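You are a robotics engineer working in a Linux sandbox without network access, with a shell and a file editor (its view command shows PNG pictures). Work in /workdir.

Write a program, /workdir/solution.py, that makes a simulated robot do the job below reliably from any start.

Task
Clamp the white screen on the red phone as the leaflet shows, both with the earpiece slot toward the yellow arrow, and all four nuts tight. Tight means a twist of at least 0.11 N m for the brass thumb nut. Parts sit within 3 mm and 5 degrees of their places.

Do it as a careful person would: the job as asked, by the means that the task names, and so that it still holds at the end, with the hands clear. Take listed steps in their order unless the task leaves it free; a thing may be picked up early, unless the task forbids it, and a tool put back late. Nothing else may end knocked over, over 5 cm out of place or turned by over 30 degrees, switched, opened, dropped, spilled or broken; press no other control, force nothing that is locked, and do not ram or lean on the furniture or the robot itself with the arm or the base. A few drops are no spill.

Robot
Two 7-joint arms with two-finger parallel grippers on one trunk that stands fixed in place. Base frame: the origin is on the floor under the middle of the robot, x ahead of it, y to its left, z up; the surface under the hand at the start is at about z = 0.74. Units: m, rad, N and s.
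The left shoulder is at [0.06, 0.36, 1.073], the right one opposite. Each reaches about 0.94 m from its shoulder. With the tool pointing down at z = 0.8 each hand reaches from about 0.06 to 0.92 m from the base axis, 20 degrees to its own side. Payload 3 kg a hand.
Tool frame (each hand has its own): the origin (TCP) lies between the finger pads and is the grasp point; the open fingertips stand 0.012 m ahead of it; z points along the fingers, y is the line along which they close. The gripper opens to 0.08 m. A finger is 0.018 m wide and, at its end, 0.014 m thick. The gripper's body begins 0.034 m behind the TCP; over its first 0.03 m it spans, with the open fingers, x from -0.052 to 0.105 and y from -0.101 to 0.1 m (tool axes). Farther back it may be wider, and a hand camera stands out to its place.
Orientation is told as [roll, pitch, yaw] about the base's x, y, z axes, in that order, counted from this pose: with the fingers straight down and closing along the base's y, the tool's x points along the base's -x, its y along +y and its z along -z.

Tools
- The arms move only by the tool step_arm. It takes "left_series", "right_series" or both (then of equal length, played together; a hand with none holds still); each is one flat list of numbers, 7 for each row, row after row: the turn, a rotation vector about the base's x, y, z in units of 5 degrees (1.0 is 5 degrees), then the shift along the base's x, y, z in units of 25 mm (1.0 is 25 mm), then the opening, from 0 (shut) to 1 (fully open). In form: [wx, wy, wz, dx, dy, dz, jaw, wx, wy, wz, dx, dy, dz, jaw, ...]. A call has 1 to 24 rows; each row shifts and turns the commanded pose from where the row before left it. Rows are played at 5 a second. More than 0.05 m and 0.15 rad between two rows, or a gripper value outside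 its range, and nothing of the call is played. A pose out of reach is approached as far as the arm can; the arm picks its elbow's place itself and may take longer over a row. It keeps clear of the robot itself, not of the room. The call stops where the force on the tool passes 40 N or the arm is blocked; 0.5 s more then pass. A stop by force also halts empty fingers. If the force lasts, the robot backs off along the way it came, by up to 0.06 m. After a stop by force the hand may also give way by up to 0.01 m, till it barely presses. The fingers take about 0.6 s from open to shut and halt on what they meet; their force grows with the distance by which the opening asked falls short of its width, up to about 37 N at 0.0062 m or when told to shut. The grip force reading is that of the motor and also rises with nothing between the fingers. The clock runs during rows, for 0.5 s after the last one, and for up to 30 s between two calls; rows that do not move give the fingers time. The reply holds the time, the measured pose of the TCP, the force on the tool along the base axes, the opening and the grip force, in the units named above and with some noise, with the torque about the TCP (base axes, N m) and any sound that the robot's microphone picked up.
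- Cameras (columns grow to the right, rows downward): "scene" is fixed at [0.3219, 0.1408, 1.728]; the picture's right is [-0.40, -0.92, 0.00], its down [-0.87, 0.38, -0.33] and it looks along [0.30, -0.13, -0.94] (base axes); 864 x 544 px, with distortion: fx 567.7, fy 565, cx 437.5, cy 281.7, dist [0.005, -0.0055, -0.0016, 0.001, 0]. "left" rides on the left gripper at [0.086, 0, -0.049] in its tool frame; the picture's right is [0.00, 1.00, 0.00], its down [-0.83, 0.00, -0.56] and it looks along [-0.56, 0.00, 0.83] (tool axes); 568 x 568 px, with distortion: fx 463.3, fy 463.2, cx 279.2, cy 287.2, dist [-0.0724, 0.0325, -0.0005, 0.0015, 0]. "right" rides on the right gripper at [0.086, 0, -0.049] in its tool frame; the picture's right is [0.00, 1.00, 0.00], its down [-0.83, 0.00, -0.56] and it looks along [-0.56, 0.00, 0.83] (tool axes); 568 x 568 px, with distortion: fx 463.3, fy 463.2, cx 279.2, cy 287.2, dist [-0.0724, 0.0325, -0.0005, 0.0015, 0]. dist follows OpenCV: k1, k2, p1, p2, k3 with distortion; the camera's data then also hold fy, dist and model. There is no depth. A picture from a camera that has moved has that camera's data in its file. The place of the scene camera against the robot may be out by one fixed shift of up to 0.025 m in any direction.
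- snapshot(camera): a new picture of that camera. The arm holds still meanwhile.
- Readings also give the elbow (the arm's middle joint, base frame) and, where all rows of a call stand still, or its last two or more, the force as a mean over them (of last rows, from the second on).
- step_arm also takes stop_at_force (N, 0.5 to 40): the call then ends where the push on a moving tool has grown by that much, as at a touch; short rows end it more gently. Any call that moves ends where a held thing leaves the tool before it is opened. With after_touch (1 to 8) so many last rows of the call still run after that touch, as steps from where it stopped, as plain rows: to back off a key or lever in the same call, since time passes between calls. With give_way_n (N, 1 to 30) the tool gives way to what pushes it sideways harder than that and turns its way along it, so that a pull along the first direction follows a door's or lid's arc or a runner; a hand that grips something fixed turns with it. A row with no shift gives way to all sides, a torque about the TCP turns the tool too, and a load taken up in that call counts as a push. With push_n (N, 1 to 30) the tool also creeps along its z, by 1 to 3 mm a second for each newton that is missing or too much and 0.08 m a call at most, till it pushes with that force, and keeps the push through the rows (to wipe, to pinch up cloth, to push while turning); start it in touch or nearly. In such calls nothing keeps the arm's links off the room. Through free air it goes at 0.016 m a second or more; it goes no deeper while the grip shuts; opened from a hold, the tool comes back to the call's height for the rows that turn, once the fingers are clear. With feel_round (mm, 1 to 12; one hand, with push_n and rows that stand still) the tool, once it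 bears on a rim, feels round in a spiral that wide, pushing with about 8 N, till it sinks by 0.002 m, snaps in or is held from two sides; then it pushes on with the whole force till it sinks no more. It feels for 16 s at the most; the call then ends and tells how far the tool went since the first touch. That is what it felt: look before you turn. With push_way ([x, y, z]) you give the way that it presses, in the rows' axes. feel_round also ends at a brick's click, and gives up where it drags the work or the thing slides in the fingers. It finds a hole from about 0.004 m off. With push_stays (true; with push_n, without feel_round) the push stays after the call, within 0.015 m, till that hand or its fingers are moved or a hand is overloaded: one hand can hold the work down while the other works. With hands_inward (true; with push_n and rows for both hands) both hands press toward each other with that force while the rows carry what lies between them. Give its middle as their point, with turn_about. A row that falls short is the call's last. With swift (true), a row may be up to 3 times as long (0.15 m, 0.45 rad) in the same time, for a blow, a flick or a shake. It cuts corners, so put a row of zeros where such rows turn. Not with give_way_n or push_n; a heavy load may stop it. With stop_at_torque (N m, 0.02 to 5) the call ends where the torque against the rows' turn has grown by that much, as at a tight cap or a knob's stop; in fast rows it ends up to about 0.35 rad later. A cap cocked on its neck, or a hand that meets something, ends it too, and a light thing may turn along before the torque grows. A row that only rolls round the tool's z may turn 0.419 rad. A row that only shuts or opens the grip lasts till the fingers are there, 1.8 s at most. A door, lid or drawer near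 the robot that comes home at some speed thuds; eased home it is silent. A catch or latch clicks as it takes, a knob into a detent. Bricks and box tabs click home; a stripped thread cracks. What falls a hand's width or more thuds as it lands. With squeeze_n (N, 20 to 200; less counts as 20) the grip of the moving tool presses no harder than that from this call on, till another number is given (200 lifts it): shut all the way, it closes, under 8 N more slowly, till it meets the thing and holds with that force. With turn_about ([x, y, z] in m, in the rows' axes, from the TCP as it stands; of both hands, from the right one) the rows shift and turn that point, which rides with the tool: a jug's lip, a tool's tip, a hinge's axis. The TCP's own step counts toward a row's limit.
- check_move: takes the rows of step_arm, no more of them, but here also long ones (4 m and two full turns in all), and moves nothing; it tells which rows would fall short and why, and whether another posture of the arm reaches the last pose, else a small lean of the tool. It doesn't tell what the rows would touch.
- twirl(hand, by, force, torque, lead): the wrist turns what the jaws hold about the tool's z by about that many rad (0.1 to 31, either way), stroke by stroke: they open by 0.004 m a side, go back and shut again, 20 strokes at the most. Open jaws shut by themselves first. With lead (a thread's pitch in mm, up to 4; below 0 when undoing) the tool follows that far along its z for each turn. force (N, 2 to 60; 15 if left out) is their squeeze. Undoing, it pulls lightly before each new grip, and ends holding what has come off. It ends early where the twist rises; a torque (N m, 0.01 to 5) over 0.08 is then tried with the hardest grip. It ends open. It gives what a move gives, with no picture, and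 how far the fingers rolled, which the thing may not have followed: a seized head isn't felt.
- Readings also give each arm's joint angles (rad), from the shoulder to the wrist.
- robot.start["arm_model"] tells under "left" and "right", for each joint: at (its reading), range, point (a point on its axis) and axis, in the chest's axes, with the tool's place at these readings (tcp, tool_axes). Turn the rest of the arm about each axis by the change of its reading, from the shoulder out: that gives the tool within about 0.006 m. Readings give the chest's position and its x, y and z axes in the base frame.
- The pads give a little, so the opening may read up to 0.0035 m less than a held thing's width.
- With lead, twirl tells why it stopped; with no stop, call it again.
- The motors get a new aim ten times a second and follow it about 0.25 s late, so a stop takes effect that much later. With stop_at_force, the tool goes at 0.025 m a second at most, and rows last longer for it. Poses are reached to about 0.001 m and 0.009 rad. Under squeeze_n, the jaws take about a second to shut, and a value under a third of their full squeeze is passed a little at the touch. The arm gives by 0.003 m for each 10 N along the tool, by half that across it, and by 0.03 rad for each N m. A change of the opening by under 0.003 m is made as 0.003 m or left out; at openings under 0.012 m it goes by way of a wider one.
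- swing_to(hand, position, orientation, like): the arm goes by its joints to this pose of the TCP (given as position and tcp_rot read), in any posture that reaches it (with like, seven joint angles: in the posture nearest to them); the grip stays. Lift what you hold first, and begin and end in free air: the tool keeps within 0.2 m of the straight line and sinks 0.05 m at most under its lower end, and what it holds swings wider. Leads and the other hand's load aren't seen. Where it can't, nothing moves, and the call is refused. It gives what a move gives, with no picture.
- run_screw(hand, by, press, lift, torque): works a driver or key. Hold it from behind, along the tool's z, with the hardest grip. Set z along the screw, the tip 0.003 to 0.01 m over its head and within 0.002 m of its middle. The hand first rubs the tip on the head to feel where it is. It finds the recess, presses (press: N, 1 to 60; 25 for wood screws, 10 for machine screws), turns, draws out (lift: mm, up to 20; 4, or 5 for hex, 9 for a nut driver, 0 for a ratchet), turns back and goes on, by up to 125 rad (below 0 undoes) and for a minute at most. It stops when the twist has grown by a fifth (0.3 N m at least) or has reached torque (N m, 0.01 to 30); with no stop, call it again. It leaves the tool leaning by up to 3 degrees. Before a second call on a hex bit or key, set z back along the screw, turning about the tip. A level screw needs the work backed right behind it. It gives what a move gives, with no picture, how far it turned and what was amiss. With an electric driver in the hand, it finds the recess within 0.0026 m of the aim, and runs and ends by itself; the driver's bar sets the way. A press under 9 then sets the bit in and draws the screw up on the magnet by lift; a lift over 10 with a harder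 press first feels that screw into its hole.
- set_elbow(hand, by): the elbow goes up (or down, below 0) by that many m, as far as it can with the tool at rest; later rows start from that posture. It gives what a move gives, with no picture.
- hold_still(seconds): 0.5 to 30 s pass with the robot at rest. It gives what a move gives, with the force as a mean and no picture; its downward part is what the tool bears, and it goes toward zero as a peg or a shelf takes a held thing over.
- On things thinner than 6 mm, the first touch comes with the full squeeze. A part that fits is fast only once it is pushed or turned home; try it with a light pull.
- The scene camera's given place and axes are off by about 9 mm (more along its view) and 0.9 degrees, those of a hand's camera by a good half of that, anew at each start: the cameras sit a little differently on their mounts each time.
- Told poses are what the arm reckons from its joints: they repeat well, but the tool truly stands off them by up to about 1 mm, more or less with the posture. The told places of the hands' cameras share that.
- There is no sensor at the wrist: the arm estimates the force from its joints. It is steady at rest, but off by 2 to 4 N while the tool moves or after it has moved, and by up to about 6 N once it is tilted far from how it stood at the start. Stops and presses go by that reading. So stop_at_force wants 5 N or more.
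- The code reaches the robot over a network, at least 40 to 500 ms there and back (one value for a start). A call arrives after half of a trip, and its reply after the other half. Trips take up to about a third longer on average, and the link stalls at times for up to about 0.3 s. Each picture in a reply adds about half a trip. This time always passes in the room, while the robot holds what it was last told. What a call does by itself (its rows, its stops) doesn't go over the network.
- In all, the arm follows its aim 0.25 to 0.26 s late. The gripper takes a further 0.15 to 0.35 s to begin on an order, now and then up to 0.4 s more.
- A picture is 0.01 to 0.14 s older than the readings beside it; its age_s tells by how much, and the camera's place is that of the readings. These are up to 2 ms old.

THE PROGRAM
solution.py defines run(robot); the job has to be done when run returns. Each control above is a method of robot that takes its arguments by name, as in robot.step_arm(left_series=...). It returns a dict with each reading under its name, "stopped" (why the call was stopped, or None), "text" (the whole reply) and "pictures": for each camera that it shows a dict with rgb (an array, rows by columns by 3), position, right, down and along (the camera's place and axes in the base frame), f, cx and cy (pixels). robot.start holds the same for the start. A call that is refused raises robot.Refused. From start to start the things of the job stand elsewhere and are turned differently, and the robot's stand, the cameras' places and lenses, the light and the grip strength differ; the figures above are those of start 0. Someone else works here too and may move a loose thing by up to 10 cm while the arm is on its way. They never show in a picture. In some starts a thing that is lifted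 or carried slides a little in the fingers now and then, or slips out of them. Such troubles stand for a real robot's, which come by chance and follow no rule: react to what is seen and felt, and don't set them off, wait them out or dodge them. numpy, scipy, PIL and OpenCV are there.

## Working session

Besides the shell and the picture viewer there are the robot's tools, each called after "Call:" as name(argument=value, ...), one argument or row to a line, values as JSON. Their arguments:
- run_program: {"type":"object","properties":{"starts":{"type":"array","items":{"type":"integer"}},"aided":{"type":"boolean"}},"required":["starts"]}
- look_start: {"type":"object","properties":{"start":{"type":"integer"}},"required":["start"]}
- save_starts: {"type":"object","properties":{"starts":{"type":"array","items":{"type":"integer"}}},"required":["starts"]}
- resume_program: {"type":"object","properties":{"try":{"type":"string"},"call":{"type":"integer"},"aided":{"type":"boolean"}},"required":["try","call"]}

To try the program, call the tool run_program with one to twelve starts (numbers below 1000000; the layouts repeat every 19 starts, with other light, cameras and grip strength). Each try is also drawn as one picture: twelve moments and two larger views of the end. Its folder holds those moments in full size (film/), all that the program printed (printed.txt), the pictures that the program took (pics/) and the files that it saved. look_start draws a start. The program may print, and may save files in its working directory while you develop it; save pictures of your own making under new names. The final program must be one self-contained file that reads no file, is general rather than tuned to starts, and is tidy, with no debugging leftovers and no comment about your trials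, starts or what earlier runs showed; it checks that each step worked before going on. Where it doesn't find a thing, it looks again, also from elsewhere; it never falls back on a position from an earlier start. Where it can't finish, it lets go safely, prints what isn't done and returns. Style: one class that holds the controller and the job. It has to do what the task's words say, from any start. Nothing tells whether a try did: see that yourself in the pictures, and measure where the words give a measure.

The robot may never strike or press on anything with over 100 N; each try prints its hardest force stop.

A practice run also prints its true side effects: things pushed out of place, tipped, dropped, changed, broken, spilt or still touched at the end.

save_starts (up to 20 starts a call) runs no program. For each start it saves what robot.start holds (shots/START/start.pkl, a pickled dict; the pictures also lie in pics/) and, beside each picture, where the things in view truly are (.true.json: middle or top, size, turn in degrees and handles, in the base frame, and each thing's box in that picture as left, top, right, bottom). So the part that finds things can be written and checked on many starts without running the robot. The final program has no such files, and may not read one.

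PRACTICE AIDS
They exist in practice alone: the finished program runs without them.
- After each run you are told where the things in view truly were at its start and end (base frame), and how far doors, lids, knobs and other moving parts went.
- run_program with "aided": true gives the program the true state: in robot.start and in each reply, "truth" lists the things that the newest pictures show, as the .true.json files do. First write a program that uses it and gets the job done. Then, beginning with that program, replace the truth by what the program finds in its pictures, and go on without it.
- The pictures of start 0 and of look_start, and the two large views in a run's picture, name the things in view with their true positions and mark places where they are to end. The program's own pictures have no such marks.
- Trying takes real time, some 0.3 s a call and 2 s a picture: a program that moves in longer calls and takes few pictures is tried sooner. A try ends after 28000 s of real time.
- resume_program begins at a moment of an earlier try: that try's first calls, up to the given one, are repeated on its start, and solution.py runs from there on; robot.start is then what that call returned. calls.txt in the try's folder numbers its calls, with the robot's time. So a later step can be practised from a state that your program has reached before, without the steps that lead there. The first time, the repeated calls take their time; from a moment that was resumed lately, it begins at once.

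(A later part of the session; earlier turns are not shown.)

```bash
cd /workdir && cat dev/src/f_measure.py
```

```text
    # ----------------------------------------------------------- finding things

    @staticmethod
    def stances(kind, place):
        """The ways that a kind of part may lie near a level pose."""
        if kind == "nut":
            leaning = [pose(turn=way * UP) @ pose(turn=(0, tilt, 0))
                       for tilt in (0.7, np.pi / 2, np.pi - 0.7) for way in np.arange(10) * np.pi / 5]
            return [place @ turn for turn in (np.eye(4), pose(turn=(0, np.pi, 0)), *leaning)]
        if kind == "bar":
            return [place @ pose((0, aside, 0), turn) for aside in (0, -0.004, 0.004, -0.008, 0.008)
                    for turn in ((0, 0, 0), (np.pi / 2, 0, 0), (0.4, 0, 0), (-0.4, 0, 0), (0, 0.2, 0), (0, -0.2, 0))]
        return [place @ pose(turn=end * UP) @ pose(turn=turn) for end in (0, np.pi)[:1 + (kind in FRONT_MARK)]
                for turn in ((0, 0, 0), (0.3, 0, 0), (-0.3, 0, 0), (0, 0.2, 0), (0, -0.2, 0))]

    def identify(self, part, guesses, views):
        """The best fit of a lying part to two views, from several first guesses."""
        kind, boxes, solids = part.kind, self.screens(part), self.obstacles(part)

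        def fitted(guess, reaches, leeway=(0.15, 0.15, 0.1, 0.006, 0.006, 0.006)):
            place, support = self.fit(kind, guess, views, leeway, reaches, boxes)
            points = carried(np.linalg.inv(self.clamp) @ place, self.outlines[kind][:, 0])
            sunk = max(np.max(self.floor_height(points) - points[:, 2]),
                       -room(place[None], np.array(SIZE[kind]) / 2, self.leaflet_boxes())[0] - 0.004)
            afloat = gap_under(kind, place, solids) if kind in self.rests or kind not in LAYERS else 0
            support -= 30 * np.clip(max(sunk, afloat) - 0.003, 0, 0.005)
            return place, support * self.likeness(kind, place, views, boxes)

        schedules = [(0.003, 0.002, 0.001), (0.006, 0.004, 0.003, 0.002, 0.001)][:1 if kind == "nut" else 2]
        fits = sorted((fitted(*start) for start in product(guesses, schedules)), key=lambda fit: -fit[1])
        fits = [fitted(place, (0.002, 0.001, 0.001)) for place, _ in fits[:3]]
        for flat in [laid_flat(kind, place, solids, 0.0075) for place, _ in fits]:
            if flat is not None:
                fits.append(fitted(flat, (0.003, 0.002, 0.001, 0.001), (0.003, 0.003, 0.1, 0.006, 0.006, 0.0003)))
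        place, support = max(fits, key=lambda fit: fit[1])
        return self.front_forward(kind, place, views), support

    def tidy(self, part, place):
        """A fitted pose in the clamp's frame, right side up, and level where it lies on a level surface."""
        if part.kind == "nut":
            axis = place[:3, 2]
            yaw = yaw_of(self.clamp) if abs(axis[2]) > 0.993 else np.arctan2(axis[1], axis[0])
            tilt = np.pi * (axis[2] < 0) if abs(axis[2]) > 0.993 else angle_between(axis, UP)
            place = pose(place[:3, 3], yaw * UP) @ pose(turn=(0, tilt, 0))
        elif place[2, 2] < 0:
            place = place @ pose(turn=(np.pi, 0, 0))
        flat = laid_flat(part.kind, place, self.obstacles(part), 0.0028)
        return np.linalg.inv(self.clamp) @ (place if flat is None else flat)

    def locate(self, part, views):
        """Where the views show a part near its last place: its pose and how well it fits."""
        kind, last = part.kind, self.clamp @ part.pose
        best = self.identify(part, [last], views)
        if best[1] > SURE + 0.1 and part.measured:
            return best
        floor = self.clamp[2, 3] + (0.006 if kind == "bar" else 0.011)

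        def merit(fit):
            return fit[1] - length(fit[0][:3, 3] - last[:3, 3])

        for height in (floor, floor + 0.022, floor + 0.044, floor + 0.058):
            near, tried = np.array([*last[:2, 3], height]), []
            found = [(*hit, pair) for pair in (views, views[::-1])
                     for hit in self.spot(pair[0], kind, near, (0.14, 0.14), self.screens(part, 0.004), 2)]
            for score, place, pair in sorted(found, key=lambda hit: -hit[0]):
                if score > 0.3 and all(length(place[:3, 3] - other) > 0.006 for other in tried):
                    tried.append(place[:3, 3])
                    fit = self.identify(part, self.stances(kind, shifted(place, -0.003 * UP)), views)
                    if fit[1] < SURE + 0.1:
                        guesses = self.stances(kind, self.home_in(kind, place, pair))
                        fit = max(fit, self.identify(part, guesses, views), key=lambda fit: fit[1])
                    best = max(best, fit, key=merit)
            if merit(best) > SURE:
                break
        if kind == "nut" and best[1] > LIKELY:
            best = max(best, self.identify(part, self.stances(kind, pose(best[0][:3, 3])), views), key=lambda fit: fit[1])
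        return best

    def glance(self, target, distance, earlier=(), but=None):
        """A picture of the target with the working hand's camera, or with the other's if it is too far."""
        for hand in sorted(SIDE, key=lambda hand: (hand != self.hand, -SIDE[hand] * target[1])):
            goal = self.viewpoint(hand, target, distance, earlier, but)
            if goal is not None:
                self.use(hand)
                return self.picture_from(goal)
        return None

    def look(self, part):
        """Measure a part from two sides; False if it isn't near its last place."""
        views = []
        for distance in (0.22, 0.19, 0.27, 0.22, 0.19):
            target = (self.clamp @ part.pose)[:3, 3]
            view = self.glance(target, distance, views, part)
            if view is None:
                continue
            views.append(view)
            if len(views) > 1:
                place, support = self.locate(part, views[-2:])
                if support > LIKELY:
                    part.pose = self.tidy(part, place)
                part.measured = support > SURE - 0.03 * (len(views) - 2) and length(place[:3, 3] - target) < 0.035
                if part.measured:
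                    return True
                if len(views) > 2 and support < LIKELY:
                    break
        return False

    def candidates(self, kind, patches, but=None):
        """Likely places of a kind of part in patches of wide views, the best first, in the clamp's frame."""
        boxes, found, places = self.screens(but, 0.004), [], []
        for view, centre, half in patches:
            centre = carried(self.clamp, (*centre, 0.006 if kind == "bar" else 0.011))
            for score, place in self.spot(view, kind, centre, half, boxes, COUNT[kind] + 3):
                place, support = self.fit(kind, shifted(place, -0.002 * UP), [view], (1e-4, 1e-4, 0.1, 0.01, 0.01, 0.002),
                                          (0.005, 0.004, 0.003, 0.002), boxes)
                place = self.front_forward(kind, place, [view])
                if score > 0.3 and support > 0.2:
                    score *= support * self.likeness(kind, place, [view], boxes) ** 2
                    found.append((score, np.linalg.inv(self.clamp) @ place))
        half = np.array(SIZE[kind]) / 2
        for _, place in sorted(found, key=lambda hit: -hit[0]):
            if not places or room(place[None], half, [(other, half) for other in places])[0] > -0.003:
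                places.append(place)
        return places

    def from_above(self):
        """The bench as the scene camera sees it with the arms parked."""
        if self.hand:
            self.park(self.hand)
        return [(self.picture("scene"), *WHOLE_BENCH)]

    def sweep(self, distance):
        """The bench as the hands' cameras see it, patch by patch."""
        stops = list(product(np.array([0.25, 0.0, -0.25]) * (-1 if self.hand == "left" else 1), (0.03, -0.2)))
        views = [self.glance(carried(self.clamp, (*stop, 0)), distance) for stop in stops]
        return [(view, stop, (0.2, 0.18)) for view, stop in zip(views, stops) if view]

    def likely_places(self, part):
        """Where a lost part may be: as seen from above, on top of the clamp, and as the hands' cameras see it."""
        if self.overhead:
            yield from self.candidates(part.kind, self.from_above(), part)[:2]
        yield pose(STACK_TOP * UP)
        for distance in (0.36, 0.3):
            yield from self.candidates(part.kind, self.sweep(distance), part)[:5]

    def search(self, part):
        """Look for a part all over the bench."""
        part.pose = None
        for place in self.likely_places(part):
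            part.pose, part.measured = place, False
            if self.look(part):
                return
            part.pose = None
        raise LookupError(f"the {part.kind} is not to be found")

    def clamp_in(self, view, centre, half):
        """The clamp's pose as one view shows it, or None."""
        fits = []
        for _, place in self.spot(view, "clamp", centre, half, [], 3):
            place = place @ pose(-SIZE["clamp"][2] * UP, np.pi * (place[:3, 1] @ place[:3, 3] < 0) * UP)
            sight = unit(place[:3, 3] - self.eye(view)[:3, 3])
            fits += [self.fit("clamp", shifted(place, depth * sight + along * place[:3, 0]), [view],
                              (1e-4, 1e-4, 0.1, 0.01, 0.01, 0.01), (0.008, 0.006, 0.004, 0.003, 0.002, 0.002), [])
                     for depth, along in product((-0.028, -0.014, 0, 0.014, 0.028), (-0.009, 0, 0.009))]
        place, support = max(fits, key=lambda fit: fit[1], default=(None, 0))
        return place if support > LIKELY else None

    def find_clamp(self, scene):
        """A first place for the clamp: from the scene camera, else from above with the hands' cameras."""
        middle = BENCH + (BOARD_THICKNESS + SIZE["clamp"][2]) * UP
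        place = self.clamp_in(scene, middle, (0.3, 0.45)) if self.overhead else None
        for y in (0.1, -0.1, 0.3, -0.3):
            if place is None:
                self.use("left" if y > 0 else "right")
                self.free_move(shifted(heading(0.0), (0.55, y, 1.05)))
                place = self.clamp_in(self.picture(), middle, (0.3, 0.45))
        if place is None:
            raise LookupError("the clamp is not to be found")
        self.clamp = pose((*place[:2, 3], BENCH[2] + BOARD_THICKNESS), turn_of(place))

    def feel_height(self):
        """Touch the bed of the empty clamp, if the hand gets there; returns the close views taken on the way."""
        tools = shifted(heading(yaw_of(self.clamp) + np.arange(4) * np.pi / 2),
                        carried(self.clamp, (0, 0, SIZE["clamp"][2] + TIP + 0.0004)))
        cost = self.strain(self.hand, tools, 0.02, self.obstacles(), -0.002)
        if np.isinf(cost.min()):
            return []
        tool, self.gap[self.hand] = tools[np.argmin(cost)], 0.02
        self.travel(shifted(tool, 0.035 * UP))
        view = self.picture()
        height = self.lower(tool, 0.015)
        if self.state["stopped"]:
            self.clamp = shifted(self.clamp, height * UP)
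        self.rise()
        return [view]

    def fit_clamp(self, views):
        """Correct the clamp's place and the hand camera's together; False if the views don't bear them out."""
        lens = self.lens[self.hand]
        for aside, along, depth in product((0, -0.01, 0.01), (0, -0.01, 0.01), (0, -0.012, 0.012, -0.024, 0.024)):
            self.lens[self.hand] = lens @ pose(depth * UP)
            fitted, support = self.fit("clamp", self.clamp @ pose((along, aside, 0)), views,
                                       (1e-5, 1e-5, 0.05, 0.01, 0.01, 1e-6),
                                       (0.014, 0.012, 0.009, 0.006, 0.004, 0.003, 0.002, 0.001, 0.001), [],
                                       (0.02, 0.02, 0.02, 0.008, 0.008, 0.012))
            if support > SURE:
                self.clamp = self.clamp_for[self.hand] = pose(fitted[:3, 3], yaw_of(fitted) * UP)
                self.arrow = turn_of(np.linalg.inv(fitted) @ self.front_forward("clamp", fitted, views))
                return True
        self.lens[self.hand] = lens
        return False

    def calibrate(self, hand):
        """Look at the clamp from all round: that gives its place for this arm and the camera's on the hand."""
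        self.use(hand)
        views, place = [], None
        for distance in (0.27, 0.22, 0.22, 0.22, 0.22, 0.3, 0.25, 0.2):
            goal = self.viewpoint(hand, carried(self.clamp, (0, 0, 0.02)), distance, views)
            if goal is None:
                continue
            views.append(self.picture_from(goal))
            if place is None:
                place = self.clamp_in(views[-1], carried(self.clamp, (0, 0, SIZE["clamp"][2])), (0.16, 0.16))
                self.clamp = self.clamp if place is None else pose((*place[:2, 3], self.clamp[2, 3]), turn_of(place))
            if len(views) >= 5 and self.fit_clamp(views) and self.fit_clamp(views + self.feel_height()):
                return
        raise LookupError(f"the {hand} camera gets no good view of the clamp")

    def follow_clamp(self):
        """See whether the clamp has been nudged on the bench; if so, its seats and what is in them go along."""
        views = []
        for _ in range(2):
            views += filter(None, [self.glance(carried(self.clamp @ self.nudge, 0.02 * UP), 0.25, views)])
        if len(views) < 2:
            return
        before = self.clamp @ self.nudge
        place, support = self.fit("clamp", before, views, (1e-5, 1e-5, 0.1, 0.01, 0.01, 1e-6),
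                                  (0.01, 0.006, 0.004, 0.003, 0.002, 0.001, 0.001),
                                  [self.part_box(part) for part in self.others()])
        moved = np.linalg.inv(before) @ place
        if support > SURE and length(moved[:2, 3]) + 0.06 * abs(yaw_of(moved)) > 0.001:
            change = self.nudge @ moved @ np.linalg.inv(self.nudge)
            self.nudge = change @ self.nudge
            for part in self.parts:
                if part.seat is not None:
                    part.pose = change @ part.pose

    def survey(self):
        """Find the clamp, correct the cameras on it, and take stock of the parts."""
        for hand in SIDE:
            self.park(hand)
        scene = self.picture("scene")
        self.find_clamp(scene)
        for hand in sorted(SIDE, key=lambda hand: -SIDE[hand] * self.clamp[1, 3]):
            self.calibrate(hand)
        if not self.overhead:
            return self.take_stock(self.sweep(0.36))
        place = self.clamp_in(scene, carried(self.clamp, (0, 0, SIZE["clamp"][2])), (0.16, 0.16))
        if place is not None:
            eye = self.eye(scene)
            self.lens["scene"] = np.linalg.inv(eye) @ self.clamp @ np.linalg.inv(place) @ eye
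        self.take_stock([(scene, *WHOLE_BENCH)])

    def note_rest(self, part):
        """Each layer starts out on two ribs, which stay behind."""
        if part.kind in LAYERS:
            self.rests[part.kind] = pose((*part.pose[:2, 3], 0), yaw_of(part.pose) * UP)

    def take_stock(self, patches):
        """Note where the parts lie. From afar a glare or a shadow can pass for a layer or a bar, so these get a close look."""
        for kind in ("green pad", "orange pad", "phone", "screen", "plate", "bar", "nut"):
            for place in (self.candidates(kind, patches) + [None] * COUNT[kind])[:COUNT[kind]]:
                self.parts.append(SimpleNamespace(kind=kind, pose=place, hold=None, measured=False, seat=None,
                                                  snags=[], drift=0.0))
        doubtful = [part for part in self.others() if part.kind != "nut"]
        for part in sorted(doubtful, key=lambda part: SIDE[self.hand] * part.pose[0, 3]):
            self.note_rest(part)
            self.use("left" if (self.clamp @ part.pose)[1, 3] > 0 else "right")
            if not self.look(part):
                part.pose = None
                self.rests.pop(part.kind, None)
        for part in self.parts:
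            if part.pose is None:
                self.search(part)
            self.note_rest(part)
```

```bash
cd /workdir && cat dev/src/g_plan.py
```

```text
    # ----------------------------------------------------------------- planning

    def grasps(self, kind, place, plain=False):
        """Ways to take a lying part, each with the pose that the part then has in the tool.

        Where the hand has little room, its jaws may stand askew or off to one side:
        they turn and slide the part into line as they close.
        """
        size = np.array(SIZE[kind])
        on_side = kind == "bar" and abs(place[2, 1]) > abs(place[2, 2])
        fallen = kind == "nut" and place[2, 2] < 0.95
        across, width, height = (place[:3, 2], size[2], size[1]) if on_side else (place[:3, 1], size[1], size[2])
        base, slope = yaw_of(place), np.arcsin(across[2]) * (kind != "nut")
        skews = slides = asides = rolls = (0,)
        pitches = (0, -0.17, 0.17, -0.33, 0.33, 0.5, 0.66)
        if kind == "nut":
            skews, asides = np.arange(24) * np.pi / 24, (0, -0.012, 0.012, -0.023, 0.023)
            pitches += (-0.08, 0.08, -0.25, 0.25, -0.4)
            depths = (0.006, 0.004) if fallen else (0.003, 0)
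        elif kind == "bar":
            skews, slides = np.r_[0, 0.3:1.15:0.16, -0.3:-1.15:-0.16], (0, -0.018, 0.018, -0.034, 0.034, -0.046, 0.046)
            asides, rolls = (0, -0.012, 0.012, -0.023, 0.023), {0, round(slope, 1)}
            depths = (0.0055, 0.002, -0.001) if on_side else (0.003, 0.0005, -0.002)
        else:
            slides = (0, -0.015, 0.015, -0.03, 0.03, -0.042, 0.042)
            rolls = {0, round(slope, 1), round(slope / 2, 1), -0.04, 0.04}
            depths = {max(height / 2 - 0.0015, 0.002), height / 2 - 0.001, 0.0023 - height / 2}
        if plain:
            skews, slides, asides, rolls, pitches = skews[::6 if kind == "nut" else 99], (0,), (0,), (0,), (0,)
        end, skew, slide, aside, pitch, roll, depth = np.array(
            list(product((1, -1), skews, slides, asides, pitches, rolls, depths))).T
        tools = heading(base + skew + np.pi * (end < 0), pitch, roll * end)
        closing = tools[:, :3, 1]
        width = np.full(len(tools), width)
        if kind == "nut":
            facing = closing @ place[:3, 2]
            by_faces = np.abs(facing) > 0.9
            across = np.where(by_faces[:, None], place[:3, 2], unit(closing - np.outer(facing, place[:3, 2])))
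            width[by_faces] = size[2]
        turn = swing(across * np.sign(dot(across, closing))[:, None], closing)
        askew = length(turn)
        point = place[:3, 3] + np.outer(slide, place[:3, 0])
        middle = point + aside[:, None] * closing
        gap = (width + 0.018 * np.sin(askew)) / np.maximum(np.cos(askew), 0.1) + 2 * np.abs(aside) + 0.014
        tilt, uneven = np.abs(tools[:, 2, :3]), np.abs(roll - slope)
        rise = tilt[:, 2] * TIP + tilt[:, 0] * 0.009 - uneven * width / 2 - depth
        tools = shifted(tools, middle + np.outer(rise, UP))
        after = pose(middle, turn) @ pose(-point) @ place
        if kind == "nut":
            spin = np.arctan2(-dot(closing, after[:, :3, 0]), dot(closing, after[:, :3, 1]))
            after = after @ pose(turn=np.outer(spin * ~by_faces, UP))
        level = abs(place[2, 2]) > 0.99 or on_side
        good = (gap < FULL_GAP + 0.005) & (height / 2 + depth > 0.0021) & (level | (aside == 0))
        good &= askew < (0.3 if kind == "nut" else 1.15 if kind == "bar" and level else 0.45)
        cost = ((0.1 if fallen else 2) * np.abs(pitch) + 15 * np.abs(slide) + 40 * np.abs(aside) + 6 * askew
                + 2 * np.abs(roll) - 150 * depth)
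        return SimpleNamespace(tool=tools[good], hold=(np.linalg.inv(tools) @ after)[good], after=after[good],
                               gap=np.minimum(gap[good], FULL_GAP), cost=cost[good], askew=askew[good],
                               width=width[good], shoved=((askew > 0.25) & (kind not in LAYERS) | (aside != 0))[good])

    def strain(self, hand, tools, gap, boxes, tips=0.0004):
        """What it costs to put a hand at each of the poses; infinite where it can't be.

        After attempts that led nowhere, chance gets a say, so that other ways are tried.
        """
        cost = np.full(len(tools), np.inf)
        good = np.flatnonzero(tools[:, 2, 2] < -np.cos(MOST_LEAN))
        good = good[self.reaches(hand, tools[good])] if len(good) else good
        tools, gap = tools[good], np.broadcast_to(gap, cost.shape)[good]
        if len(good):
            arm = self.posture(hand, tools)
            tip_floor, floor = self.hand_room(hand, tools, gap, boxes[:2])
            tip, rest = self.hand_room(hand, tools, gap, boxes[2:])
            tight = np.maximum(1 - rest / 0.01, 0) + np.maximum(1 - tip / 0.004, 0) + np.maximum(1 - floor / 0.005, 0)
            awkward = 0.1 * np.abs(arm.twist) + 0.3 * np.maximum(1 - arm.spare / 0.03, 0)
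            whim = np.clip(0.25 * (self.attempts - 4), 0, 1.5) * self.chance.random(len(good))
            clear = (np.minimum(tip, tip_floor) > tips) & (np.minimum(rest, floor) > 0)
            cost[good] = np.where(clear, tight + awkward + whim, np.inf)
        return cost

    def takes(self, hand, part, place, boxes, plain=False):
        """The grasps of a part that a hand can make, the best first."""
        grasps = self.grasps(part.kind, place, plain)
        cost = grasps.cost + self.strain(hand, grasps.tool, grasps.gap, boxes) + 0.3 * (hand != self.hand)
        half = np.array(SIZE[part.kind]) / 2
        for tips, size in self.fingers(grasps.tool, grasps.width)[:2]:
            cost[room(tips, size, boxes, 0.001) < -0.0003] = np.inf
        cost[grasps.shoved & (room(grasps.after, half, boxes[2:]) < 0.001)] = np.inf
        cost[grasps.shoved & (room(grasps.after, half, boxes[:1]) < -0.002)] = np.inf
        order = np.argsort(cost)[:min(np.isfinite(cost).sum(), 300)]
        for height in (0.015, 0.03, 0.045, 0.06):
            order = order[np.isfinite(self.strain(hand, shifted(grasps.tool[order], height * UP), grasps.gap[order], boxes))]
        return [SimpleNamespace(hand=hand, tool=grasps.tool[i], hold=grasps.hold[i], gap=grasps.gap[i],
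                                width=grasps.width[i], askew=grasps.askew[i], cost=cost[i]) for i in order]

    def transfer(self, takes, goals, boxes):
        """The best pair of a grasp and a goal, or None. A goal is a pose for the part and its cost."""
        if not takes:
            return None
        hand, holds = takes[0].hand, np.array([take.hold for take in takes])
        tools = (np.array([goal.pose for goal in goals]) @ np.linalg.inv(holds)[:, None]).reshape(-1, 4, 4)
        cost = np.add.outer([take.cost for take in takes], [goal.cost for goal in goals]).ravel()
        cost += self.strain(hand, tools, np.repeat([take.width + 0.008 for take in takes], len(goals)), boxes, -0.001)
        yaws = self.posture(hand, np.array([take.tool for take in takes])).yaw
        cost += 0.05 * np.abs(self.posture(hand, tools).yaw - np.repeat(yaws, len(goals)))
        best = np.argmin(cost)
        if np.isinf(cost[best]):
            return None
        return SimpleNamespace(take=takes[best // len(goals)], goal=goals[best % len(goals)], cost=cost[best])

    def seat_of(self, kind, seat):
        """The pose of a part in one of its seats, in the clamp's frame."""
        half = SIZE[kind][2] / 2
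        if kind == "nut":
            return self.nudge @ pose((*STUDS[seat], STACK_TOP + SIZE["bar"][2] + half - 0.002))
        if kind == "bar":
            return self.nudge @ pose((STUDS[seat][0], 0, STACK_TOP + half), np.pi / 2 * UP)
        under = SIZE["clamp"][2] + sum(SIZE[layer][2] for layer in LAYERS[:LAYERS.index(kind)])
        return self.nudge @ pose((under + half) * UP, self.arrow)

    def goals(self, kind, seat):
        """The poses that will do for a part in a seat; a nut may lean a little toward a far-stretched arm."""
        place = self.seat_of(kind, seat)
        ways = 12 if kind == "nut" else 1 if kind in FRONT_MARK else 2
        return [SimpleNamespace(pose=place @ pose(turn=(lean, 0, 0)) @ pose(turn=2 * np.pi * way / ways * UP),
                                cost=30 * lean, seat=seat)
                for way in range(ways) for lean in (0, 0.015, 0.03, 0.05)[:4 if kind == "nut" else 1]]

    def in_base(self, goals):
        return [SimpleNamespace(pose=self.clamp @ goal.pose, cost=goal.cost, local=goal) for goal in goals]

    def direct(self, part, place, seat, boxes, plain=False):
        """The best way to take a part from a place straight to its seat, or None."""
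        plans = []
        for hand in SIDE:
            takes = [take for take in self.takes(hand, part, place, boxes, plain) if take.askew < 0.06
                     and (take.hold[2, 2] < -0.998 and abs(take.hold[0, 3]) < 0.001 if part.kind == "nut"
                          else abs(take.hold[2, 2]) > 0.8)]
            plans.append(self.transfer(takes[:40], self.in_base(self.goals(part.kind, seat)), boxes))
        return min(filter(None, plans), key=lambda plan: plan.cost, default=None)

    def free_spots(self, part, boxes):
        """Level poses on the bare bench with room around them, in the clamp's frame, the handiest first.

        A pale part is hard to make out on the pale cloth.
        """
        half = np.array(SIZE[part.kind]) / 2
        x, y, yaw = np.array(list(product(np.arange(-0.3, 0.31, 0.025), np.arange(-0.31, 0.11, 0.02),
                                          np.arange(1 if part.kind == "nut" else 4) * np.pi / 4))).T
        spots = pose(np.stack([x, y, 0 * x], -1), np.outer(yaw, UP))
        corners = np.array([(a, b, 0, 1) for a, b in product(*[(-h - 0.018, h + 0.018) for h in half[:2]])])
        floor = self.floor_height(np.einsum("nij,cj->nci", spots, corners))
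        spots[:, 2, 3] = floor[:, 0] + half[2]
        clear = room(self.clamp @ spots, half, boxes[2:], 0.04)
        cost = (length(spots[:, :2, 3] - part.pose[:2, 3]) + length(spots[:, :2, 3]) - 4 * clear
                + 0.03 * (yaw % (np.pi / 2) > 0.1))
        if part.kind in ("screen", "plate"):
            cost += 0.2 * (room(spots, half, [block(PALE_CLOTH)]) < 0)
        good = (np.ptp(floor, axis=1) == 0) & (clear > 0.024)
        return spots[good][np.argsort(cost[good])]

    def releases(self, kind, spot, tilted, righting=True):
        """Poses in which to let go of a part at a spot, which lay with some tilt before.

        It may be left to tip the last bit: a bar from its side onto its face, a nut from its top onto its rim,
        from there onto rim and collar, and from there upright.
        """
        if kind == "nut":
            tilts = [tilt for tilt in (0, 0.2, 0.4, 0.55, 0.75, 0.9, 1.05, 1.7, 1.85, 1.95) if tilt < max(tilted - 0.3, 0.1)]
            turns = [(0, side * tilt, 0) for tilt in (tilts if righting else [tilted]) for side in (1, -1)[:1 + (tilted > 0.1)]]
        else:
            turns = [(tilt, 0, 0) for tilt in (0, 1.1, -1.1, 1.17, -1.17, 1.25, -1.25)[:7 if kind == "bar" else 1]]
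        ways = pose(turn=np.outer(np.linspace(0, 2 * np.pi, 12 if kind == "nut" else 2, endpoint=False), UP))
        goals = []
        for turn, drop in product(turns, (0, 0.003, 0.006, 0.01, 0.013)[:2 if tilted < 0.1 else 4 if kind == "nut" else 5]):
            tilt, leaning = length(np.array(turn)), pose(turn=turn)
            lift = drop - SIZE[kind][2] / 2 - carried(leaning, self.outlines[kind][:, 0])[:, 2].min()
            cost = 4 * tilt + 1.5 * (tilt > 0.6) + (200 if kind == "nut" else 600) * drop
            goals += [SimpleNamespace(pose=place, cost=cost, seat=None) for place in shifted(spot @ ways @ leaning, lift * UP)]
        return goals

    def detour(self, part, seat, boxes, keep_off=()):
        """A way to put a part down at a spot from where it can go straight to its seat, or None.

        A nut that has fallen over is put down nearer to upright, or else as it lies but with room around it.
        """
        place = self.clamp @ part.pose
        tilted = angle_between(place[:3, 2], UP)
        takes = [self.takes(hand, part, place, boxes)[:80] for hand in SIDE]
        if not any(takes):
            return None
        later, spots = boxes + self.assembly(), self.free_spots(part, boxes + list(keep_off))[:400]
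        for righting in (True, False)[:1 + (part.kind == "nut" and tilted > 0.3)]:
            failures = 0
            for spot in spots:
                if length(spot[:2, 3] - part.pose[:2, 3]) < 0.03 and (tilted < 0.3 or not righting):
                    continue
                if not righting and room((self.clamp @ spot)[None], np.array(SIZE["nut"]) / 2, later[2:], 0.08)[0] < 0.06:
                    continue
                if not any(self.takes(hand, part, self.clamp @ spot, later, True) for hand in self.placers(part.kind, seat)):
                    continue
                goals = self.in_base(self.releases(part.kind, spot, tilted, righting))
                plans = [self.transfer(some, goals, boxes) for some in takes]
                if any(plans) and self.direct(part, self.clamp @ spot, seat, boxes, True):
                    return min(filter(None, plans), key=lambda plan: plan.cost)
                failures += 1
                if failures > 60:
                    break
        return None

    def slide_way(self, part, boxes, anywhere=False):
        """A way to draw a part along, under the finger tips, to where it can be gripped, or just to another place."""
        place, half = self.clamp @ part.pose, np.array(SIZE[part.kind]) / 2
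        nut, offsets = part.kind == "nut", (0, -0.008, 0.008)
        base = yaw_of(self.clamp if nut else place)
        yaw, slide, aside, pitch = np.array(list(product(
            np.arange(4) * np.pi / 2, offsets if nut else np.linspace(-0.6, 0.6, 5) * half[0],
            offsets[:1 if part.kind in LAYERS else 3], (0, -0.08, 0.08, -0.15, 0.15)))).T
        top = carried(place, self.outlines[part.kind][:, 0])[:, 2].max() - place[2, 3]
        tops = carried(pose(place[:3, 3], base * UP), np.stack([slide, aside, 0 * slide], 1))
        tops[:, 2] += top if nut else slide * place[2, 0] + np.abs(place[2, 1:3]) @ np.minimum(half[1:], 0.014)
        tools = shifted(heading(base + yaw, pitch), tops) @ pose(np.outer(0.007 * np.sign(pitch), (1, 0, 0)) - TIP * UP)
        body = half * (0.8, 0.8, 1) if nut else half
        jammed = min(room(place[None], body, boxes[2:])[0], 0.002) - 0.0015
        lying = place if nut and abs(place[2, 2]) < 0.4 else pose(place[:3, 3], base * UP)
        options = []
        for distance, turn in product((0.025, 0.04, 0.06, 0.09, 0.12, 0.16, 0.2), np.arange(8) * np.pi / 4):
            ways = np.outer(np.linspace(0, distance, int(distance / 0.005)), pose(turn=(base + turn) * UP)[:3, 0])
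            track = pose(ways) @ place
            if room(track, body, boxes[2:]).min() < jammed or room(track, body, boxes[:2]).min() < -0.005:
                continue
            end = shifted(lying, ways[-1])
            end = shifted(end, -gap_under(part.kind, end, boxes, 0.06) * UP)
            if end[2, 3] > place[2, 3] + 0.002 or self.on_clamp(end) and end[2, 3] < place[2, 3] - 0.01:
                continue
            if not nut and not steady(part.kind, end, boxes):
                continue
            ease = min((take.cost for hand in SIDE for take in self.takes(hand, part, end, boxes)[:1]), default=12.0)
            for hand in SIDE if ease < 2.5 or anywhere else ():
                cost = np.max([self.strain(hand, shifted(tools, way), 0.004, boxes, -0.001)
                               for way in (*ways[::3], ways[-1])], 0)
                follows = np.isfinite(self.strain(hand, shifted(tools, end[:3, 3] - place[:3, 3]), 0.004, boxes, -0.001))
                cost += (4 * np.abs(pitch) - 10 * slide * np.cos(turn) + 20 * np.abs(slide * np.sin(turn))
                         + 60 * np.hypot(aside, slide * nut) + 10 * distance + 0.5 * abs(np.sin(turn)) * (not nut)
                         + 0.5 * ease + 0.5 * ~follows + 0.3 * (hand != self.hand))
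                best = np.argmin(cost)
                if np.isfinite(cost[best]):
                    options.append(SimpleNamespace(hand=hand, tool=tools[best], way=ways[-1], follows=follows[best],
                                                   cost=cost[best]))
            if len(options) > 6:
                break
        return min(options, key=lambda option: option.cost, default=None)

    def on_clamp(self, place):
        """Whether the middle of a thing lies over the clamp."""
        return np.all(np.abs(carried(np.linalg.inv(self.clamp @ self.nudge), place[:3, 3])[:2]) < np.array(SIZE["clamp"][:2]) / 2)

    def placers(self, kind, seat):
        """The hands that come near enough to a seat."""
        tool = shifted(heading(0.0), (self.clamp @ self.seat_of(kind, seat))[:3, 3] + TIP * UP)
        return [hand for hand in SIDE if self.posture(hand, tool).spare > -0.008]

    def assembly(self):
        """The room that the finished job takes up over the clamp."""
        return [block((x - 0.012, x + 0.012, -0.054, 0.054, 0, 0.067), self.clamp) for x, _ in STUDS[:2]]
```

```bash
cd /workdir && cat dev/src/h_job.py; cat dev/build.py dev/ed.py
```

```text
    # ------------------------------------------------------------------ handling

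    def lower(self, goal, beyond=0.0015, step=0.002):
        """Go down to a pose until something is met; returns how far above the pose the tool ended."""
        self.move(shifted(goal, -beyond * UP), step=step, stop_at_force=6)
        return self.tool()[2, 3] - goal[2, 3]

    def rise(self, by=0.0):
        """Straight up, to the height at which the fingers pass over the clamp or by that much."""
        self.aim[self.hand] = tool = self.tool()
        self.free_move(shifted(tool, UP * max(by, 0 if by else self.clamp[2, 3] + 0.09 - tool[2, 3])))

    def pick(self, part, take):
        """Check from above that the part is still there, then take it."""
        self.use(take.hand)
        kind, planned = part.kind, self.clamp @ part.pose
        self.gap[self.hand] = take.gap
        self.travel(shifted(take.tool, 0.075 * UP))
        leeway = np.abs(np.array([(0.005, 0.005, 0.05), (0.003, 0.003, 0.0003)]) @ planned[:3, :3]).ravel() + 1e-4
        place, support = self.fit(kind, planned, [self.picture()], leeway, (0.003, 0.002, 0.001, 0.001), self.screens(part))
        part.measured = False
        if support < FAINT:
            raise RuntimeError(f"the {kind} is no longer where it was")
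        turn = 0 if kind == "nut" else turn_of(place @ np.linalg.inv(planned))[2]
        change = pose((*place[:2, 3], 0), turn * UP) @ pose((*-planned[:2, 3], 0))
        part.pose = np.linalg.inv(self.clamp) @ change @ planned
        tool = change @ take.tool
        self.free_move(shifted(tool, 0.065 * UP))
        grazes = self.hand_room(self.hand, shifted(tool, -0.0015 * UP)[None], take.gap, self.obstacles(part))[0][0] < 0
        height = self.lower(tool, 0.003 * grazes, 0.003)
        if height > 0.003:
            tips = self.fingers(np.linalg.inv(self.clamp) @ self.tool() @ pose(0.008 * UP), take.gap)[:2]
            part.snags = part.snags + [(place, half * (0.7, 0.5, 0.6)) for place, half in tips]
            raise RuntimeError(f"the fingers met something beside the {kind}")
        if self.state["stopped"]:
            tool[2, 3] += height + 0.0004
        self.settle(tool)
        hold = np.linalg.inv(self.tool()) @ tool @ take.hold
        self.set_gap(0, squeeze_n=20 if kind in GENTLE else 200)
        gap = self.reading("finger_gap")
        if not take.width * np.cos(take.askew) - 0.0045 < gap < (take.gap - 0.005 if take.askew > 0.3 else take.width + 0.002):
            raise RuntimeError(f"the fingers did not close on the {kind}")
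        hold[1, 3] = take.hold[1, 3]
        self.held, part.hold, part.seat, part.snags = part, hold, None, []
        self.rise(0.012)

    def check_hold(self):
        """See how the held part lies in the fingers, in case it has slid. A very small slide is mostly the camera's error."""
        part, view = self.held, self.picture()
        leeway = np.abs(np.array([(0.004, 0.08, 0.004), (0.004, 0.0007, 0.002)]) @ part.hold[:3, :3]).ravel()
        fits = []
        for pitch, slide in product((0, -0.12, 0.12, -0.3, 0.3), (0, -0.004, 0.004, -0.009, 0.009)):
            guess = view.tool @ pose((slide, 0, 0), (0, pitch, 0)) @ part.hold
            fits.append(self.fit(part.kind, guess, [view], leeway, (0.003, 0.002, 0.001, 0.0006), []))
            if fits[0][1] > SURE + 0.1:
                break
        place, support = max(fits, key=lambda fit: fit[1])
        if support > LIKELY:
            change = np.linalg.inv(view.tool) @ place
            pitch = turn_of(change @ np.linalg.inv(part.hold))[1]
            slid = change[0, 3] - part.hold[0, 3]
            slid *= slid ** 2 / (slid ** 2 + 0.002 ** 2)
            part.hold = (pose((part.hold[0, 3] + slid, part.hold[1, 3], change[2, 3]), (0, pitch, 0))
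                         @ pose(turn=turn_of(part.hold)))

    def tool_for(self, goal):
        return self.clamp @ goal.pose @ np.linalg.inv(self.held.hold)

    def let_go(self, place):
        """Open the fingers a little and rise; the part is then at the place.

        Jaws that lean to one side first ease their grip and move off that way and upward,
        which tips a leaning part over.
        """
        part, self.held = self.held, None
        part.pose, part.measured = place, False
        self.aim[self.hand] = tool = self.tool()
        width = self.reading("finger_gap")
        if abs(tool[2, 1]) > 0.25:
            self.set_gap(width + 0.0045)
            way = -np.sign(tool[2, 1]) * unit(tool[:3, 1] * (1, 1, 0))
            self.move(shifted(tool, 0.016 * way + 0.009 * UP), step=0.003)
        self.set_gap(width + 0.011)
        self.move(shifted(self.aim[self.hand], 0.012 * UP), step=0.004)
        self.rise()

    def put_down(self, goal):
        """Lay the held part on the bench."""
        self.travel(shifted(self.tool_for(goal), 0.04 * UP))
        self.check_hold()
        tool = self.tool_for(goal)
        if np.isinf(self.strain(self.hand, tool[None], self.reading("finger_gap"), self.obstacles(), -0.002)[0]):
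            tool = shifted(self.aim[self.hand], -0.04 * UP)
        self.free_move(shifted(tool, 0.02 * UP))
        self.lower(tool, 0.001, 0.003)
        self.let_go(np.linalg.inv(self.clamp) @ self.tool() @ self.held.hold)

    def slide(self, part, plan):
        """Press lightly on a part and draw it along; where it will drop, the hand follows it down if there is room."""
        self.use(plan.hand)
        self.gap[self.hand] = 0.004
        self.travel(shifted(plan.tool, 0.015 * UP))
        self.lower(plan.tool, 0.012)
        part.measured, part.snags = False, []
        start = self.aim[self.hand]
        if plan.follows:
            self.move(shifted(start, plan.way), step=0.006, push_n=6)
        else:
            self.move(shifted(start, -0.002 * UP), shifted(start, plan.way - 0.002 * UP), step=0.004)
        part.pose = np.linalg.inv(self.clamp) @ shifted(self.clamp @ part.pose, (self.tool() - start)[:3, 3] * (1, 1, 0))
        self.rise()

    def sink(self, tool, slack):
        """Lower the held part onto studs, feeling round for them if it catches; True if it came near the pose."""
        if self.lower(tool, 0.001) > slack:
            self.play(np.array([self.aim[self.hand]] * 3), push_n=6, feel_round=3)
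        return self.tool()[2, 3] - tool[2, 3] < slack

    def lay_in(self, goal):
        """Put the held layer between the guides, or the held bar over its studs.

        Where it catches, the end that was pushed up shows which way to go, and the sides are tried in turn.
        A layer that has tipped in the fingers comes level again as it is pressed down.
        """
        part, bar = self.held, self.held.kind == "bar"
        underside = goal.pose[2, 3] - SIZE[part.kind][2] / 2
        catch = max((STUD_TOP if bar else GUIDE_TOP) - underside, 0)
        self.carry(shifted(self.tool_for(goal), (STUD_TOP + 0.01 - underside) * UP))
        self.check_hold()
        above = catch + 0.004
        for along, aside in ((0, 0), (0, 1), (0, -1), (1, 0), (-1, 0), (0, 2), (0, -2), (2, 0), (-2, 0)):
            tool = self.tool_for(goal)
            tool = shifted(tool, tool[:3, :3] @ (part.drift + 0.0007 * along, 0.0007 * aside, 0) * (1, 1, 0))
            if np.isinf(self.strain(self.hand, tool[None], self.reading("finger_gap") + 0.008,
                                    self.obstacles(), -0.004)[0]):
                raise RuntimeError(f"the {part.kind} has slid too far in the fingers")
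            self.free_move(shifted(tool, above * UP))
            self.settle(shifted(tool, above * UP))
            if self.sink(tool, 0.008) if bar else self.lower(tool) < np.clip(0.4 * catch, 0.002, 0.004):
                self.let_go(goal.pose)
                part.seat = goal.seat
                return
            before = part.hold
            self.rise(0.008 if bar else 0.003)
            self.check_hold()
            tipped = turn_of(part.hold @ np.linalg.inv(before))[1]
            if not bar:
                slid = part.hold[0, 3] - before[0, 3]
                part.hold = shifted(before, (slid * (abs(slid) > 0.001), 0, 0))
                part.drift = np.clip(part.drift - 0.0006 * np.sign(tipped) * (abs(tipped) > 0.03), -0.0015, 0.0015)
                above = min(self.tool()[2, 3] - tool[2, 3], catch + 0.004)
        raise RuntimeError(f"the {part.kind} does not go into its seat")

    def twirl(self, by, torque, force):
        """Turn the nut between the fingers; returns how far they rolled and whether the twist rose.

        A wrist that is left near the end of its range is rolled back afterwards.
        """
        self.state = self.robot.twirl(hand=self.hand, by=by, force=force, torque=torque, lead=LEAD)
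        outcome = float(self.state.get("fingers rolled", 0)), "twist" in (self.state["stopped"] or "")
        self.aim[self.hand], self.gap[self.hand] = self.tool(), float(self.reading("finger_gap"))
        wrist = self.reading("joint angles")[6] + WRIST_MIDDLE
        if abs(wrist) > WRIST_RANGE - 0.3:
            back = 0.13 * np.sign(wrist) * SIDE[self.hand]
            self.play(self.tool() @ pose(turn=np.outer(back * np.arange(1, 9), UP)))
        return outcome

    def screw_on(self, goal):
        """Set the held nut on its stud and run it down until it bears."""
        nut = self.held
        entry = THREAD_START - (goal.pose[2, 3] - SIZE["nut"][2] / 2)
        self.carry(shifted(self.tool_for(goal), (entry + 0.015) * UP))
        self.check_hold()
        if abs(nut.hold[0, 3]) > 0.0025 or nut.hold[2, 2] > -0.996:
            raise RuntimeError("the nut has slid in the fingers")
        nut.hold = pose(nut.hold[:3, 3], swing(nut.hold[:3, 2], -UP)) @ pose(turn=turn_of(nut.hold))
        tool = shifted(self.tool_for(goal), entry * UP)
        self.free_move(shifted(tool, 0.009 * UP))
        self.settle(shifted(tool, 0.009 * UP))
        if not self.sink(tool, 0.0023):
            raise RuntimeError("the nut does not find its stud")
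        self.aim[self.hand] = self.tool()
        self.held, nut.pose, nut.seat = None, goal.pose, goal.seat
        self.run_down(nut)

    def run_down(self, nut):
        """Twirl the nut between the fingers until it bears, keeping the hand over its stud and level with it."""
        lowest = (self.clamp @ self.seat_of("nut", nut.seat))[:3, 3] + NUT_HOLD * UP
        height, total = self.tool()[2, 3] - lowest[2], 0.0
        while total < 50:
            turned, bears = self.twirl(22 if total else 3, SNUG, 15)
            if bears:
                break
            total += max(turned, 3)
            off = lowest + UP * max(height - total / (2 * np.pi) * LEAD / 1000, 0) - self.tool()[:3, 3]
            if length(off) > 0.001:
                self.settle(shifted(self.tool(), off))
        self.rise()

    def reach_round(self, nut, seat):
        """Put the open fingers round a nut that is on its stud."""
        hold = pose(NUT_HOLD * UP) @ DOWN
        goals = self.in_base(self.goals("nut", seat))
        plans = [self.transfer([SimpleNamespace(hand=hand, tool=self.aim[hand], hold=hold, width=SIZE["nut"][0],
                                                cost=0.3 * (hand != self.hand))], goals, self.obstacles(nut))
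                 for hand in SIDE]
        if not any(plans):
            raise LookupError("neither hand gets at a nut on its stud")
        plan = min(filter(None, plans), key=lambda plan: plan.cost)
        self.use(plan.take.hand)
        place = plan.goal.local.pose
        tool = self.clamp @ shifted(place, UP * (nut.pose[2, 3] - place[2, 3])) @ np.linalg.inv(hold)
        self.gap[self.hand] = SIZE["nut"][0] + 0.012
        self.travel(shifted(tool, 0.025 * UP))
        if self.lower(tool, 0, 0.004) > 0.003:
            raise RuntimeError("the fingers met something beside a nut")
        self.settle(tool)

    @staticmethod
    def matches(kind, place, seat):
        """Whether a measured pose is that of a seat."""
        error = np.linalg.inv(seat) @ place
        turn = angle_between(error[:3, 2], UP) if kind == "nut" else length(turn_of(error))
        return length(error[:3, 3]) < 0.0028 and turn < 0.08

    def settled_in(self, part, seat):
        """Whether a measured part lies in a seat; if so it is noted as being there."""
        for goal in self.goals(part.kind, seat):
            if self.matches(part.kind, part.pose, goal.pose):
                part.pose, part.seat = goal.pose, seat
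                return True
        return False

    def on_stud(self, nut, seat):
        """Whether a measured nut sits on the thread of a stud, however far down."""
        off = nut.pose[:3, 3] - self.seat_of("nut", seat)[:3, 3]
        return (nut.measured and length(off[:2]) < 0.0035 and nut.pose[2, 2] > 0.95
                and 0 < nut.pose[2, 3] - STACK_TOP < THREAD_START + 0.0105 - STACK_TOP)

    def seated(self, part):
        """Whether the cameras show a part in its seat; if not, its pose is measured anew."""
        seat = self.clamp @ part.pose
        boxes = self.leaflet_boxes() + self.clamp_boxes()
        place, support = self.fit(part.kind, seat, [self.picture()], (0.005, 0.005, 0.02, 0.001, 0.001, 0.001),
                                  (0.002, 0.001, 0.001), boxes)
        if support > SURE and self.matches(part.kind, place, seat):
            return True
        self.follow_clamp()
        part.measured = False
        return self.look(part) and self.settled_in(part, part.seat)

    def run_further(self, nut, seat):
        """Run down a nut that is on a stud but still too high; False if it isn't there."""
        for _ in range(3):
            if not self.on_stud(nut, seat):
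                return False
            self.reach_round(nut, seat)
            nut.pose, nut.seat = self.seat_of("nut", seat), seat
            self.run_down(nut)
            if self.seated(nut):
                return True
            nut.seat = None
        raise LookupError("a nut does not run down its stud")

    def put_aside(self):
        """Lay the held part down at the handiest free spot."""
        part, boxes = self.held, self.obstacles()
        take = SimpleNamespace(hand=self.hand, tool=self.tool(), hold=part.hold, cost=0, width=self.reading("finger_gap"))
        for spot in self.free_spots(part, boxes)[:200]:
            plan = self.transfer([take], self.in_base(self.releases(part.kind, spot, np.pi)), boxes)
            if plan:
                return self.put_down(plan.goal.local)
        raise LookupError(f"there is no room to put the {part.kind} down")

    def recover(self):
        """After a mishap: get the hand up and empty, find what has fallen, and see whether the clamp has moved."""
        touched = self.hand and length(self.tool()[:2, 3] - self.clamp[:2, 3]) < 0.2
        for _ in range(4):
            try:
                if self.held:
                    self.rise()
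                    self.put_aside()
                elif self.hand:
                    self.aim[self.hand] = self.tool()
                    self.set_gap(max(self.gap[self.hand], self.reading("finger_gap") + 0.011))
                    self.rise()
                if self.dropped:
                    self.rise(0.04)
                    self.measure(self.dropped)
                    self.dropped = None
                return self.follow_clamp() if touched else None
            except RuntimeError as mishap:
                print(mishap)
        raise LookupError("the hand does not come free")

    def attempt(self, step, *arguments):
        """Do a step and return what it gives; after a mishap, recover and return None."""
        try:
            return step(*arguments)
        except (RuntimeError, ValueError, self.robot.Refused) as mishap:
            print(mishap)
            self.recover()
            return None

    # ------------------------------------------------------------------- the job

    def loose(self, kind=None):
        return [part for part in self.parts if part.seat is None and kind in (None, part.kind)]

    def measure(self, part):
        if not part.measured and (part.pose is None or not self.look(part)):
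            self.search(part)

    def plan(self, part, seat, without=None):
        boxes = self.obstacles(part, without)
        return self.direct(part, self.clamp @ part.pose, seat, boxes) or self.detour(part, seat, boxes)

    def carry_out(self, part, plan):
        self.pick(part, plan.take)
        goal = plan.goal.local
        if goal.seat is None:
            self.put_down(goal)
        elif part.kind == "nut":
            self.screw_on(goal)
        else:
            self.lay_in(goal)

    def choose(self, kind, seat):
        """The loose part of a kind that is easiest to bring to a seat, and the hand to look at it with."""
        options = []
        for part in self.loose(kind):
            if part.pose is None:
                self.search(part)
            place, boxes = self.clamp @ part.pose, self.obstacles(part)
            plan = self.direct(part, place, seat, boxes)
            takes = [take for hand in SIDE for take in self.takes(hand, part, place, boxes)[:1]]
            take = plan.take if plan else min(takes, key=lambda take: take.cost, default=None)
            cost = plan.cost - 0.5 * part.measured if plan else 20 + take.cost if take else 100
            cost -= 200 * self.on_clamp(place)
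            options.append((cost, part, take.hand if take else self.hand))
        return min(options, key=lambda option: option[0])[1:]

    def make_room(self, part, seat):
        """Where a part can't be taken as it lies: slide it clear, or move a loose neighbour that is in the way."""
        plan = self.slide_way(part, self.obstacles(part))
        if plan:
            return self.slide(part, plan)
        others = [other for other in self.others(part) if other.seat is None]
        for other in sorted(others, key=lambda other: length(other.pose[:2, 3] - part.pose[:2, 3]))[:3]:
            if self.plan(part, seat, other) or self.slide_way(part, self.obstacles(part, other)):
                self.measure(other)
                plan = self.detour(other, 0, self.obstacles(other), [self.part_box(part, 0.03)])
                if plan:
                    return self.carry_out(other, plan)
                plan = self.slide_way(other, self.obstacles(other))
                if plan:
                    return self.slide(other, plan)
        plan = self.attempts > 4 and self.slide_way(part, self.obstacles(part), True)
        if plan:
            return self.slide(part, plan)
        part.measured, part.snags = False, []
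        raise RuntimeError(f"the hands can't get at the {part.kind}")

    def free_seats(self, kind):
        taken = [part.seat for part in self.parts if part.kind == kind]
        return [seat for seat in range(COUNT[kind]) if seat not in taken]

    def advance(self, kind):
        """Bring one part of a kind nearer to a seat: into it if that can be done, else to a better place."""
        seats = self.free_seats(kind)
        part, hand = self.choose(kind, seats[0])
        if hand:
            self.use(hand)
        self.measure(part)
        if any(self.run_further(part, seat) if kind == "nut" else self.settled_in(part, seat) for seat in seats):
            return
        plan = self.plan(part, seats[0])
        if plan is None:
            return self.make_room(part, seats[0])
        self.carry_out(part, plan)
        if part.seat is not None and not self.seated(part):
            part.seat = None
            print(f"the {kind} is not in its seat")

    def install(self, kind):
        """Fill the seats of a kind of part."""
        for filled in range(COUNT[kind]):
            self.attempts = 0
            while COUNT[kind] - len(self.free_seats(kind)) <= filled:
                self.attempts += 1
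                if self.attempts > ATTEMPTS:
                    raise LookupError(f"a {kind} could not be fitted")
                self.attempt(self.advance, kind)
        self.attempts = 0

    def free_nut(self, nut):
        """Move a nut if the hands would no longer get at it once the clamp is full; True if nothing is left to do."""
        later, place = self.obstacles(nut) + self.assembly(), self.clamp @ nut.pose
        takes = [take for hand in SIDE for take in self.takes(hand, nut, place, later)]
        if takes and min(take.cost for take in takes) < 2.0 and not self.on_clamp(place):
            return True
        self.measure(nut)
        plan = self.detour(nut, 0, self.obstacles(nut))
        if plan:
            self.carry_out(nut, plan)
        elif self.on_clamp(self.clamp @ nut.pose):
            self.make_room(nut, 0)
        else:
            return True
        return False

    def free_the_nuts(self):
        for nut in self.loose("nut"):
            for _ in range(ATTEMPTS):
                if self.attempt(self.free_nut, nut):
                    break

    def twist(self, nut, torque):
        """Turn a seated nut on; True if the twist rose to the torque."""
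        self.reach_round(nut, nut.seat)
        reached = self.twirl(8, torque, 60)[1]
        self.rise()
        return reached

    def tighten(self):
        """Tighten the nuts crosswise, twice round, in case one has eased another. A weak grip gets a lower aim."""
        self.follow_clamp()
        for nut in 2 * sorted((part for part in self.parts if part.kind == "nut"), key=lambda nut: nut.seat):
            if not any(self.attempt(self.twist, nut, torque) for torque in TIGHT):
                raise LookupError(f"nut no. {nut.seat + 1} does not come tight")

    def run(self):
        steps = [("finding the clamp and the parts", self.survey), ("freeing the nuts", self.free_the_nuts)]
        steps += [(f"fitting the {kind}" + "s" * (count > 1), partial(self.install, kind)) for kind, count in COUNT.items()]
        steps.append(("tightening the nuts", self.tighten))
        try:
            while steps:
                steps[0][1]()
                print("done:", steps.pop(0)[0])
        except Exception as trouble:
            print(f"stopped, since {trouble}; not done: " + ", ".join(name for name, _ in steps))
        self.finish()

    def finish(self):
        """Leave the hands empty and clear."""
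        try:
            if self.held:
                self.recover()
            if self.hand:
                self.park(self.hand)
        except Exception as trouble:
            print(f"not done: clearing the hands, since {trouble}")


def run(robot):
    ScreenClampJob(robot).run()
import sys,os
d='/workdir/dev/src/'
s=''.join(open(d+f).read() for f in sorted(os.listdir(d),key=lambda f:f.replace('_','0')) if f.endswith('.py'))
o=dict(DROP=0,FAST=0,SEED=0,STOP=0); o.update(a.split('=') for a in sys.argv[1:] if '=' in a)
if 'plain' not in sys.argv: s+='\n'+''.join(f'{k} = {v}\n' for k,v in o.items())+open('/workdir/dev/trace.py').read()
compile(s,'solution.py','exec'); open('/workdir/solution.py','w').write(s); print(len(s.splitlines()),'lines',o)
import glob
def sub(a,b):
    hits=[p for p in glob.glob('/workdir/dev/src/*.py') if a in open(p).read()]
    assert len(hits)==1 and open(hits[0]).read().count(a)==1,(a,hits)
    s=open(hits[0]).read(); open(hits[0],'w').write(s.replace(a,b))

import re
def method(name,new):
    for p in glob.glob('/workdir/dev/src/*.py'):
        s=open(p).read(); m=re.search(r'    def %s\(.*?(?=\n\n    (def |@static|# ---)|\n\n\ndef |\Z)'%name,s,re.S)
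        if m: open(p,'w').write(s[:m.start()]+new.strip('\n')+(s[m.end():] or '\n\n')); return
    raise KeyError(name)
```

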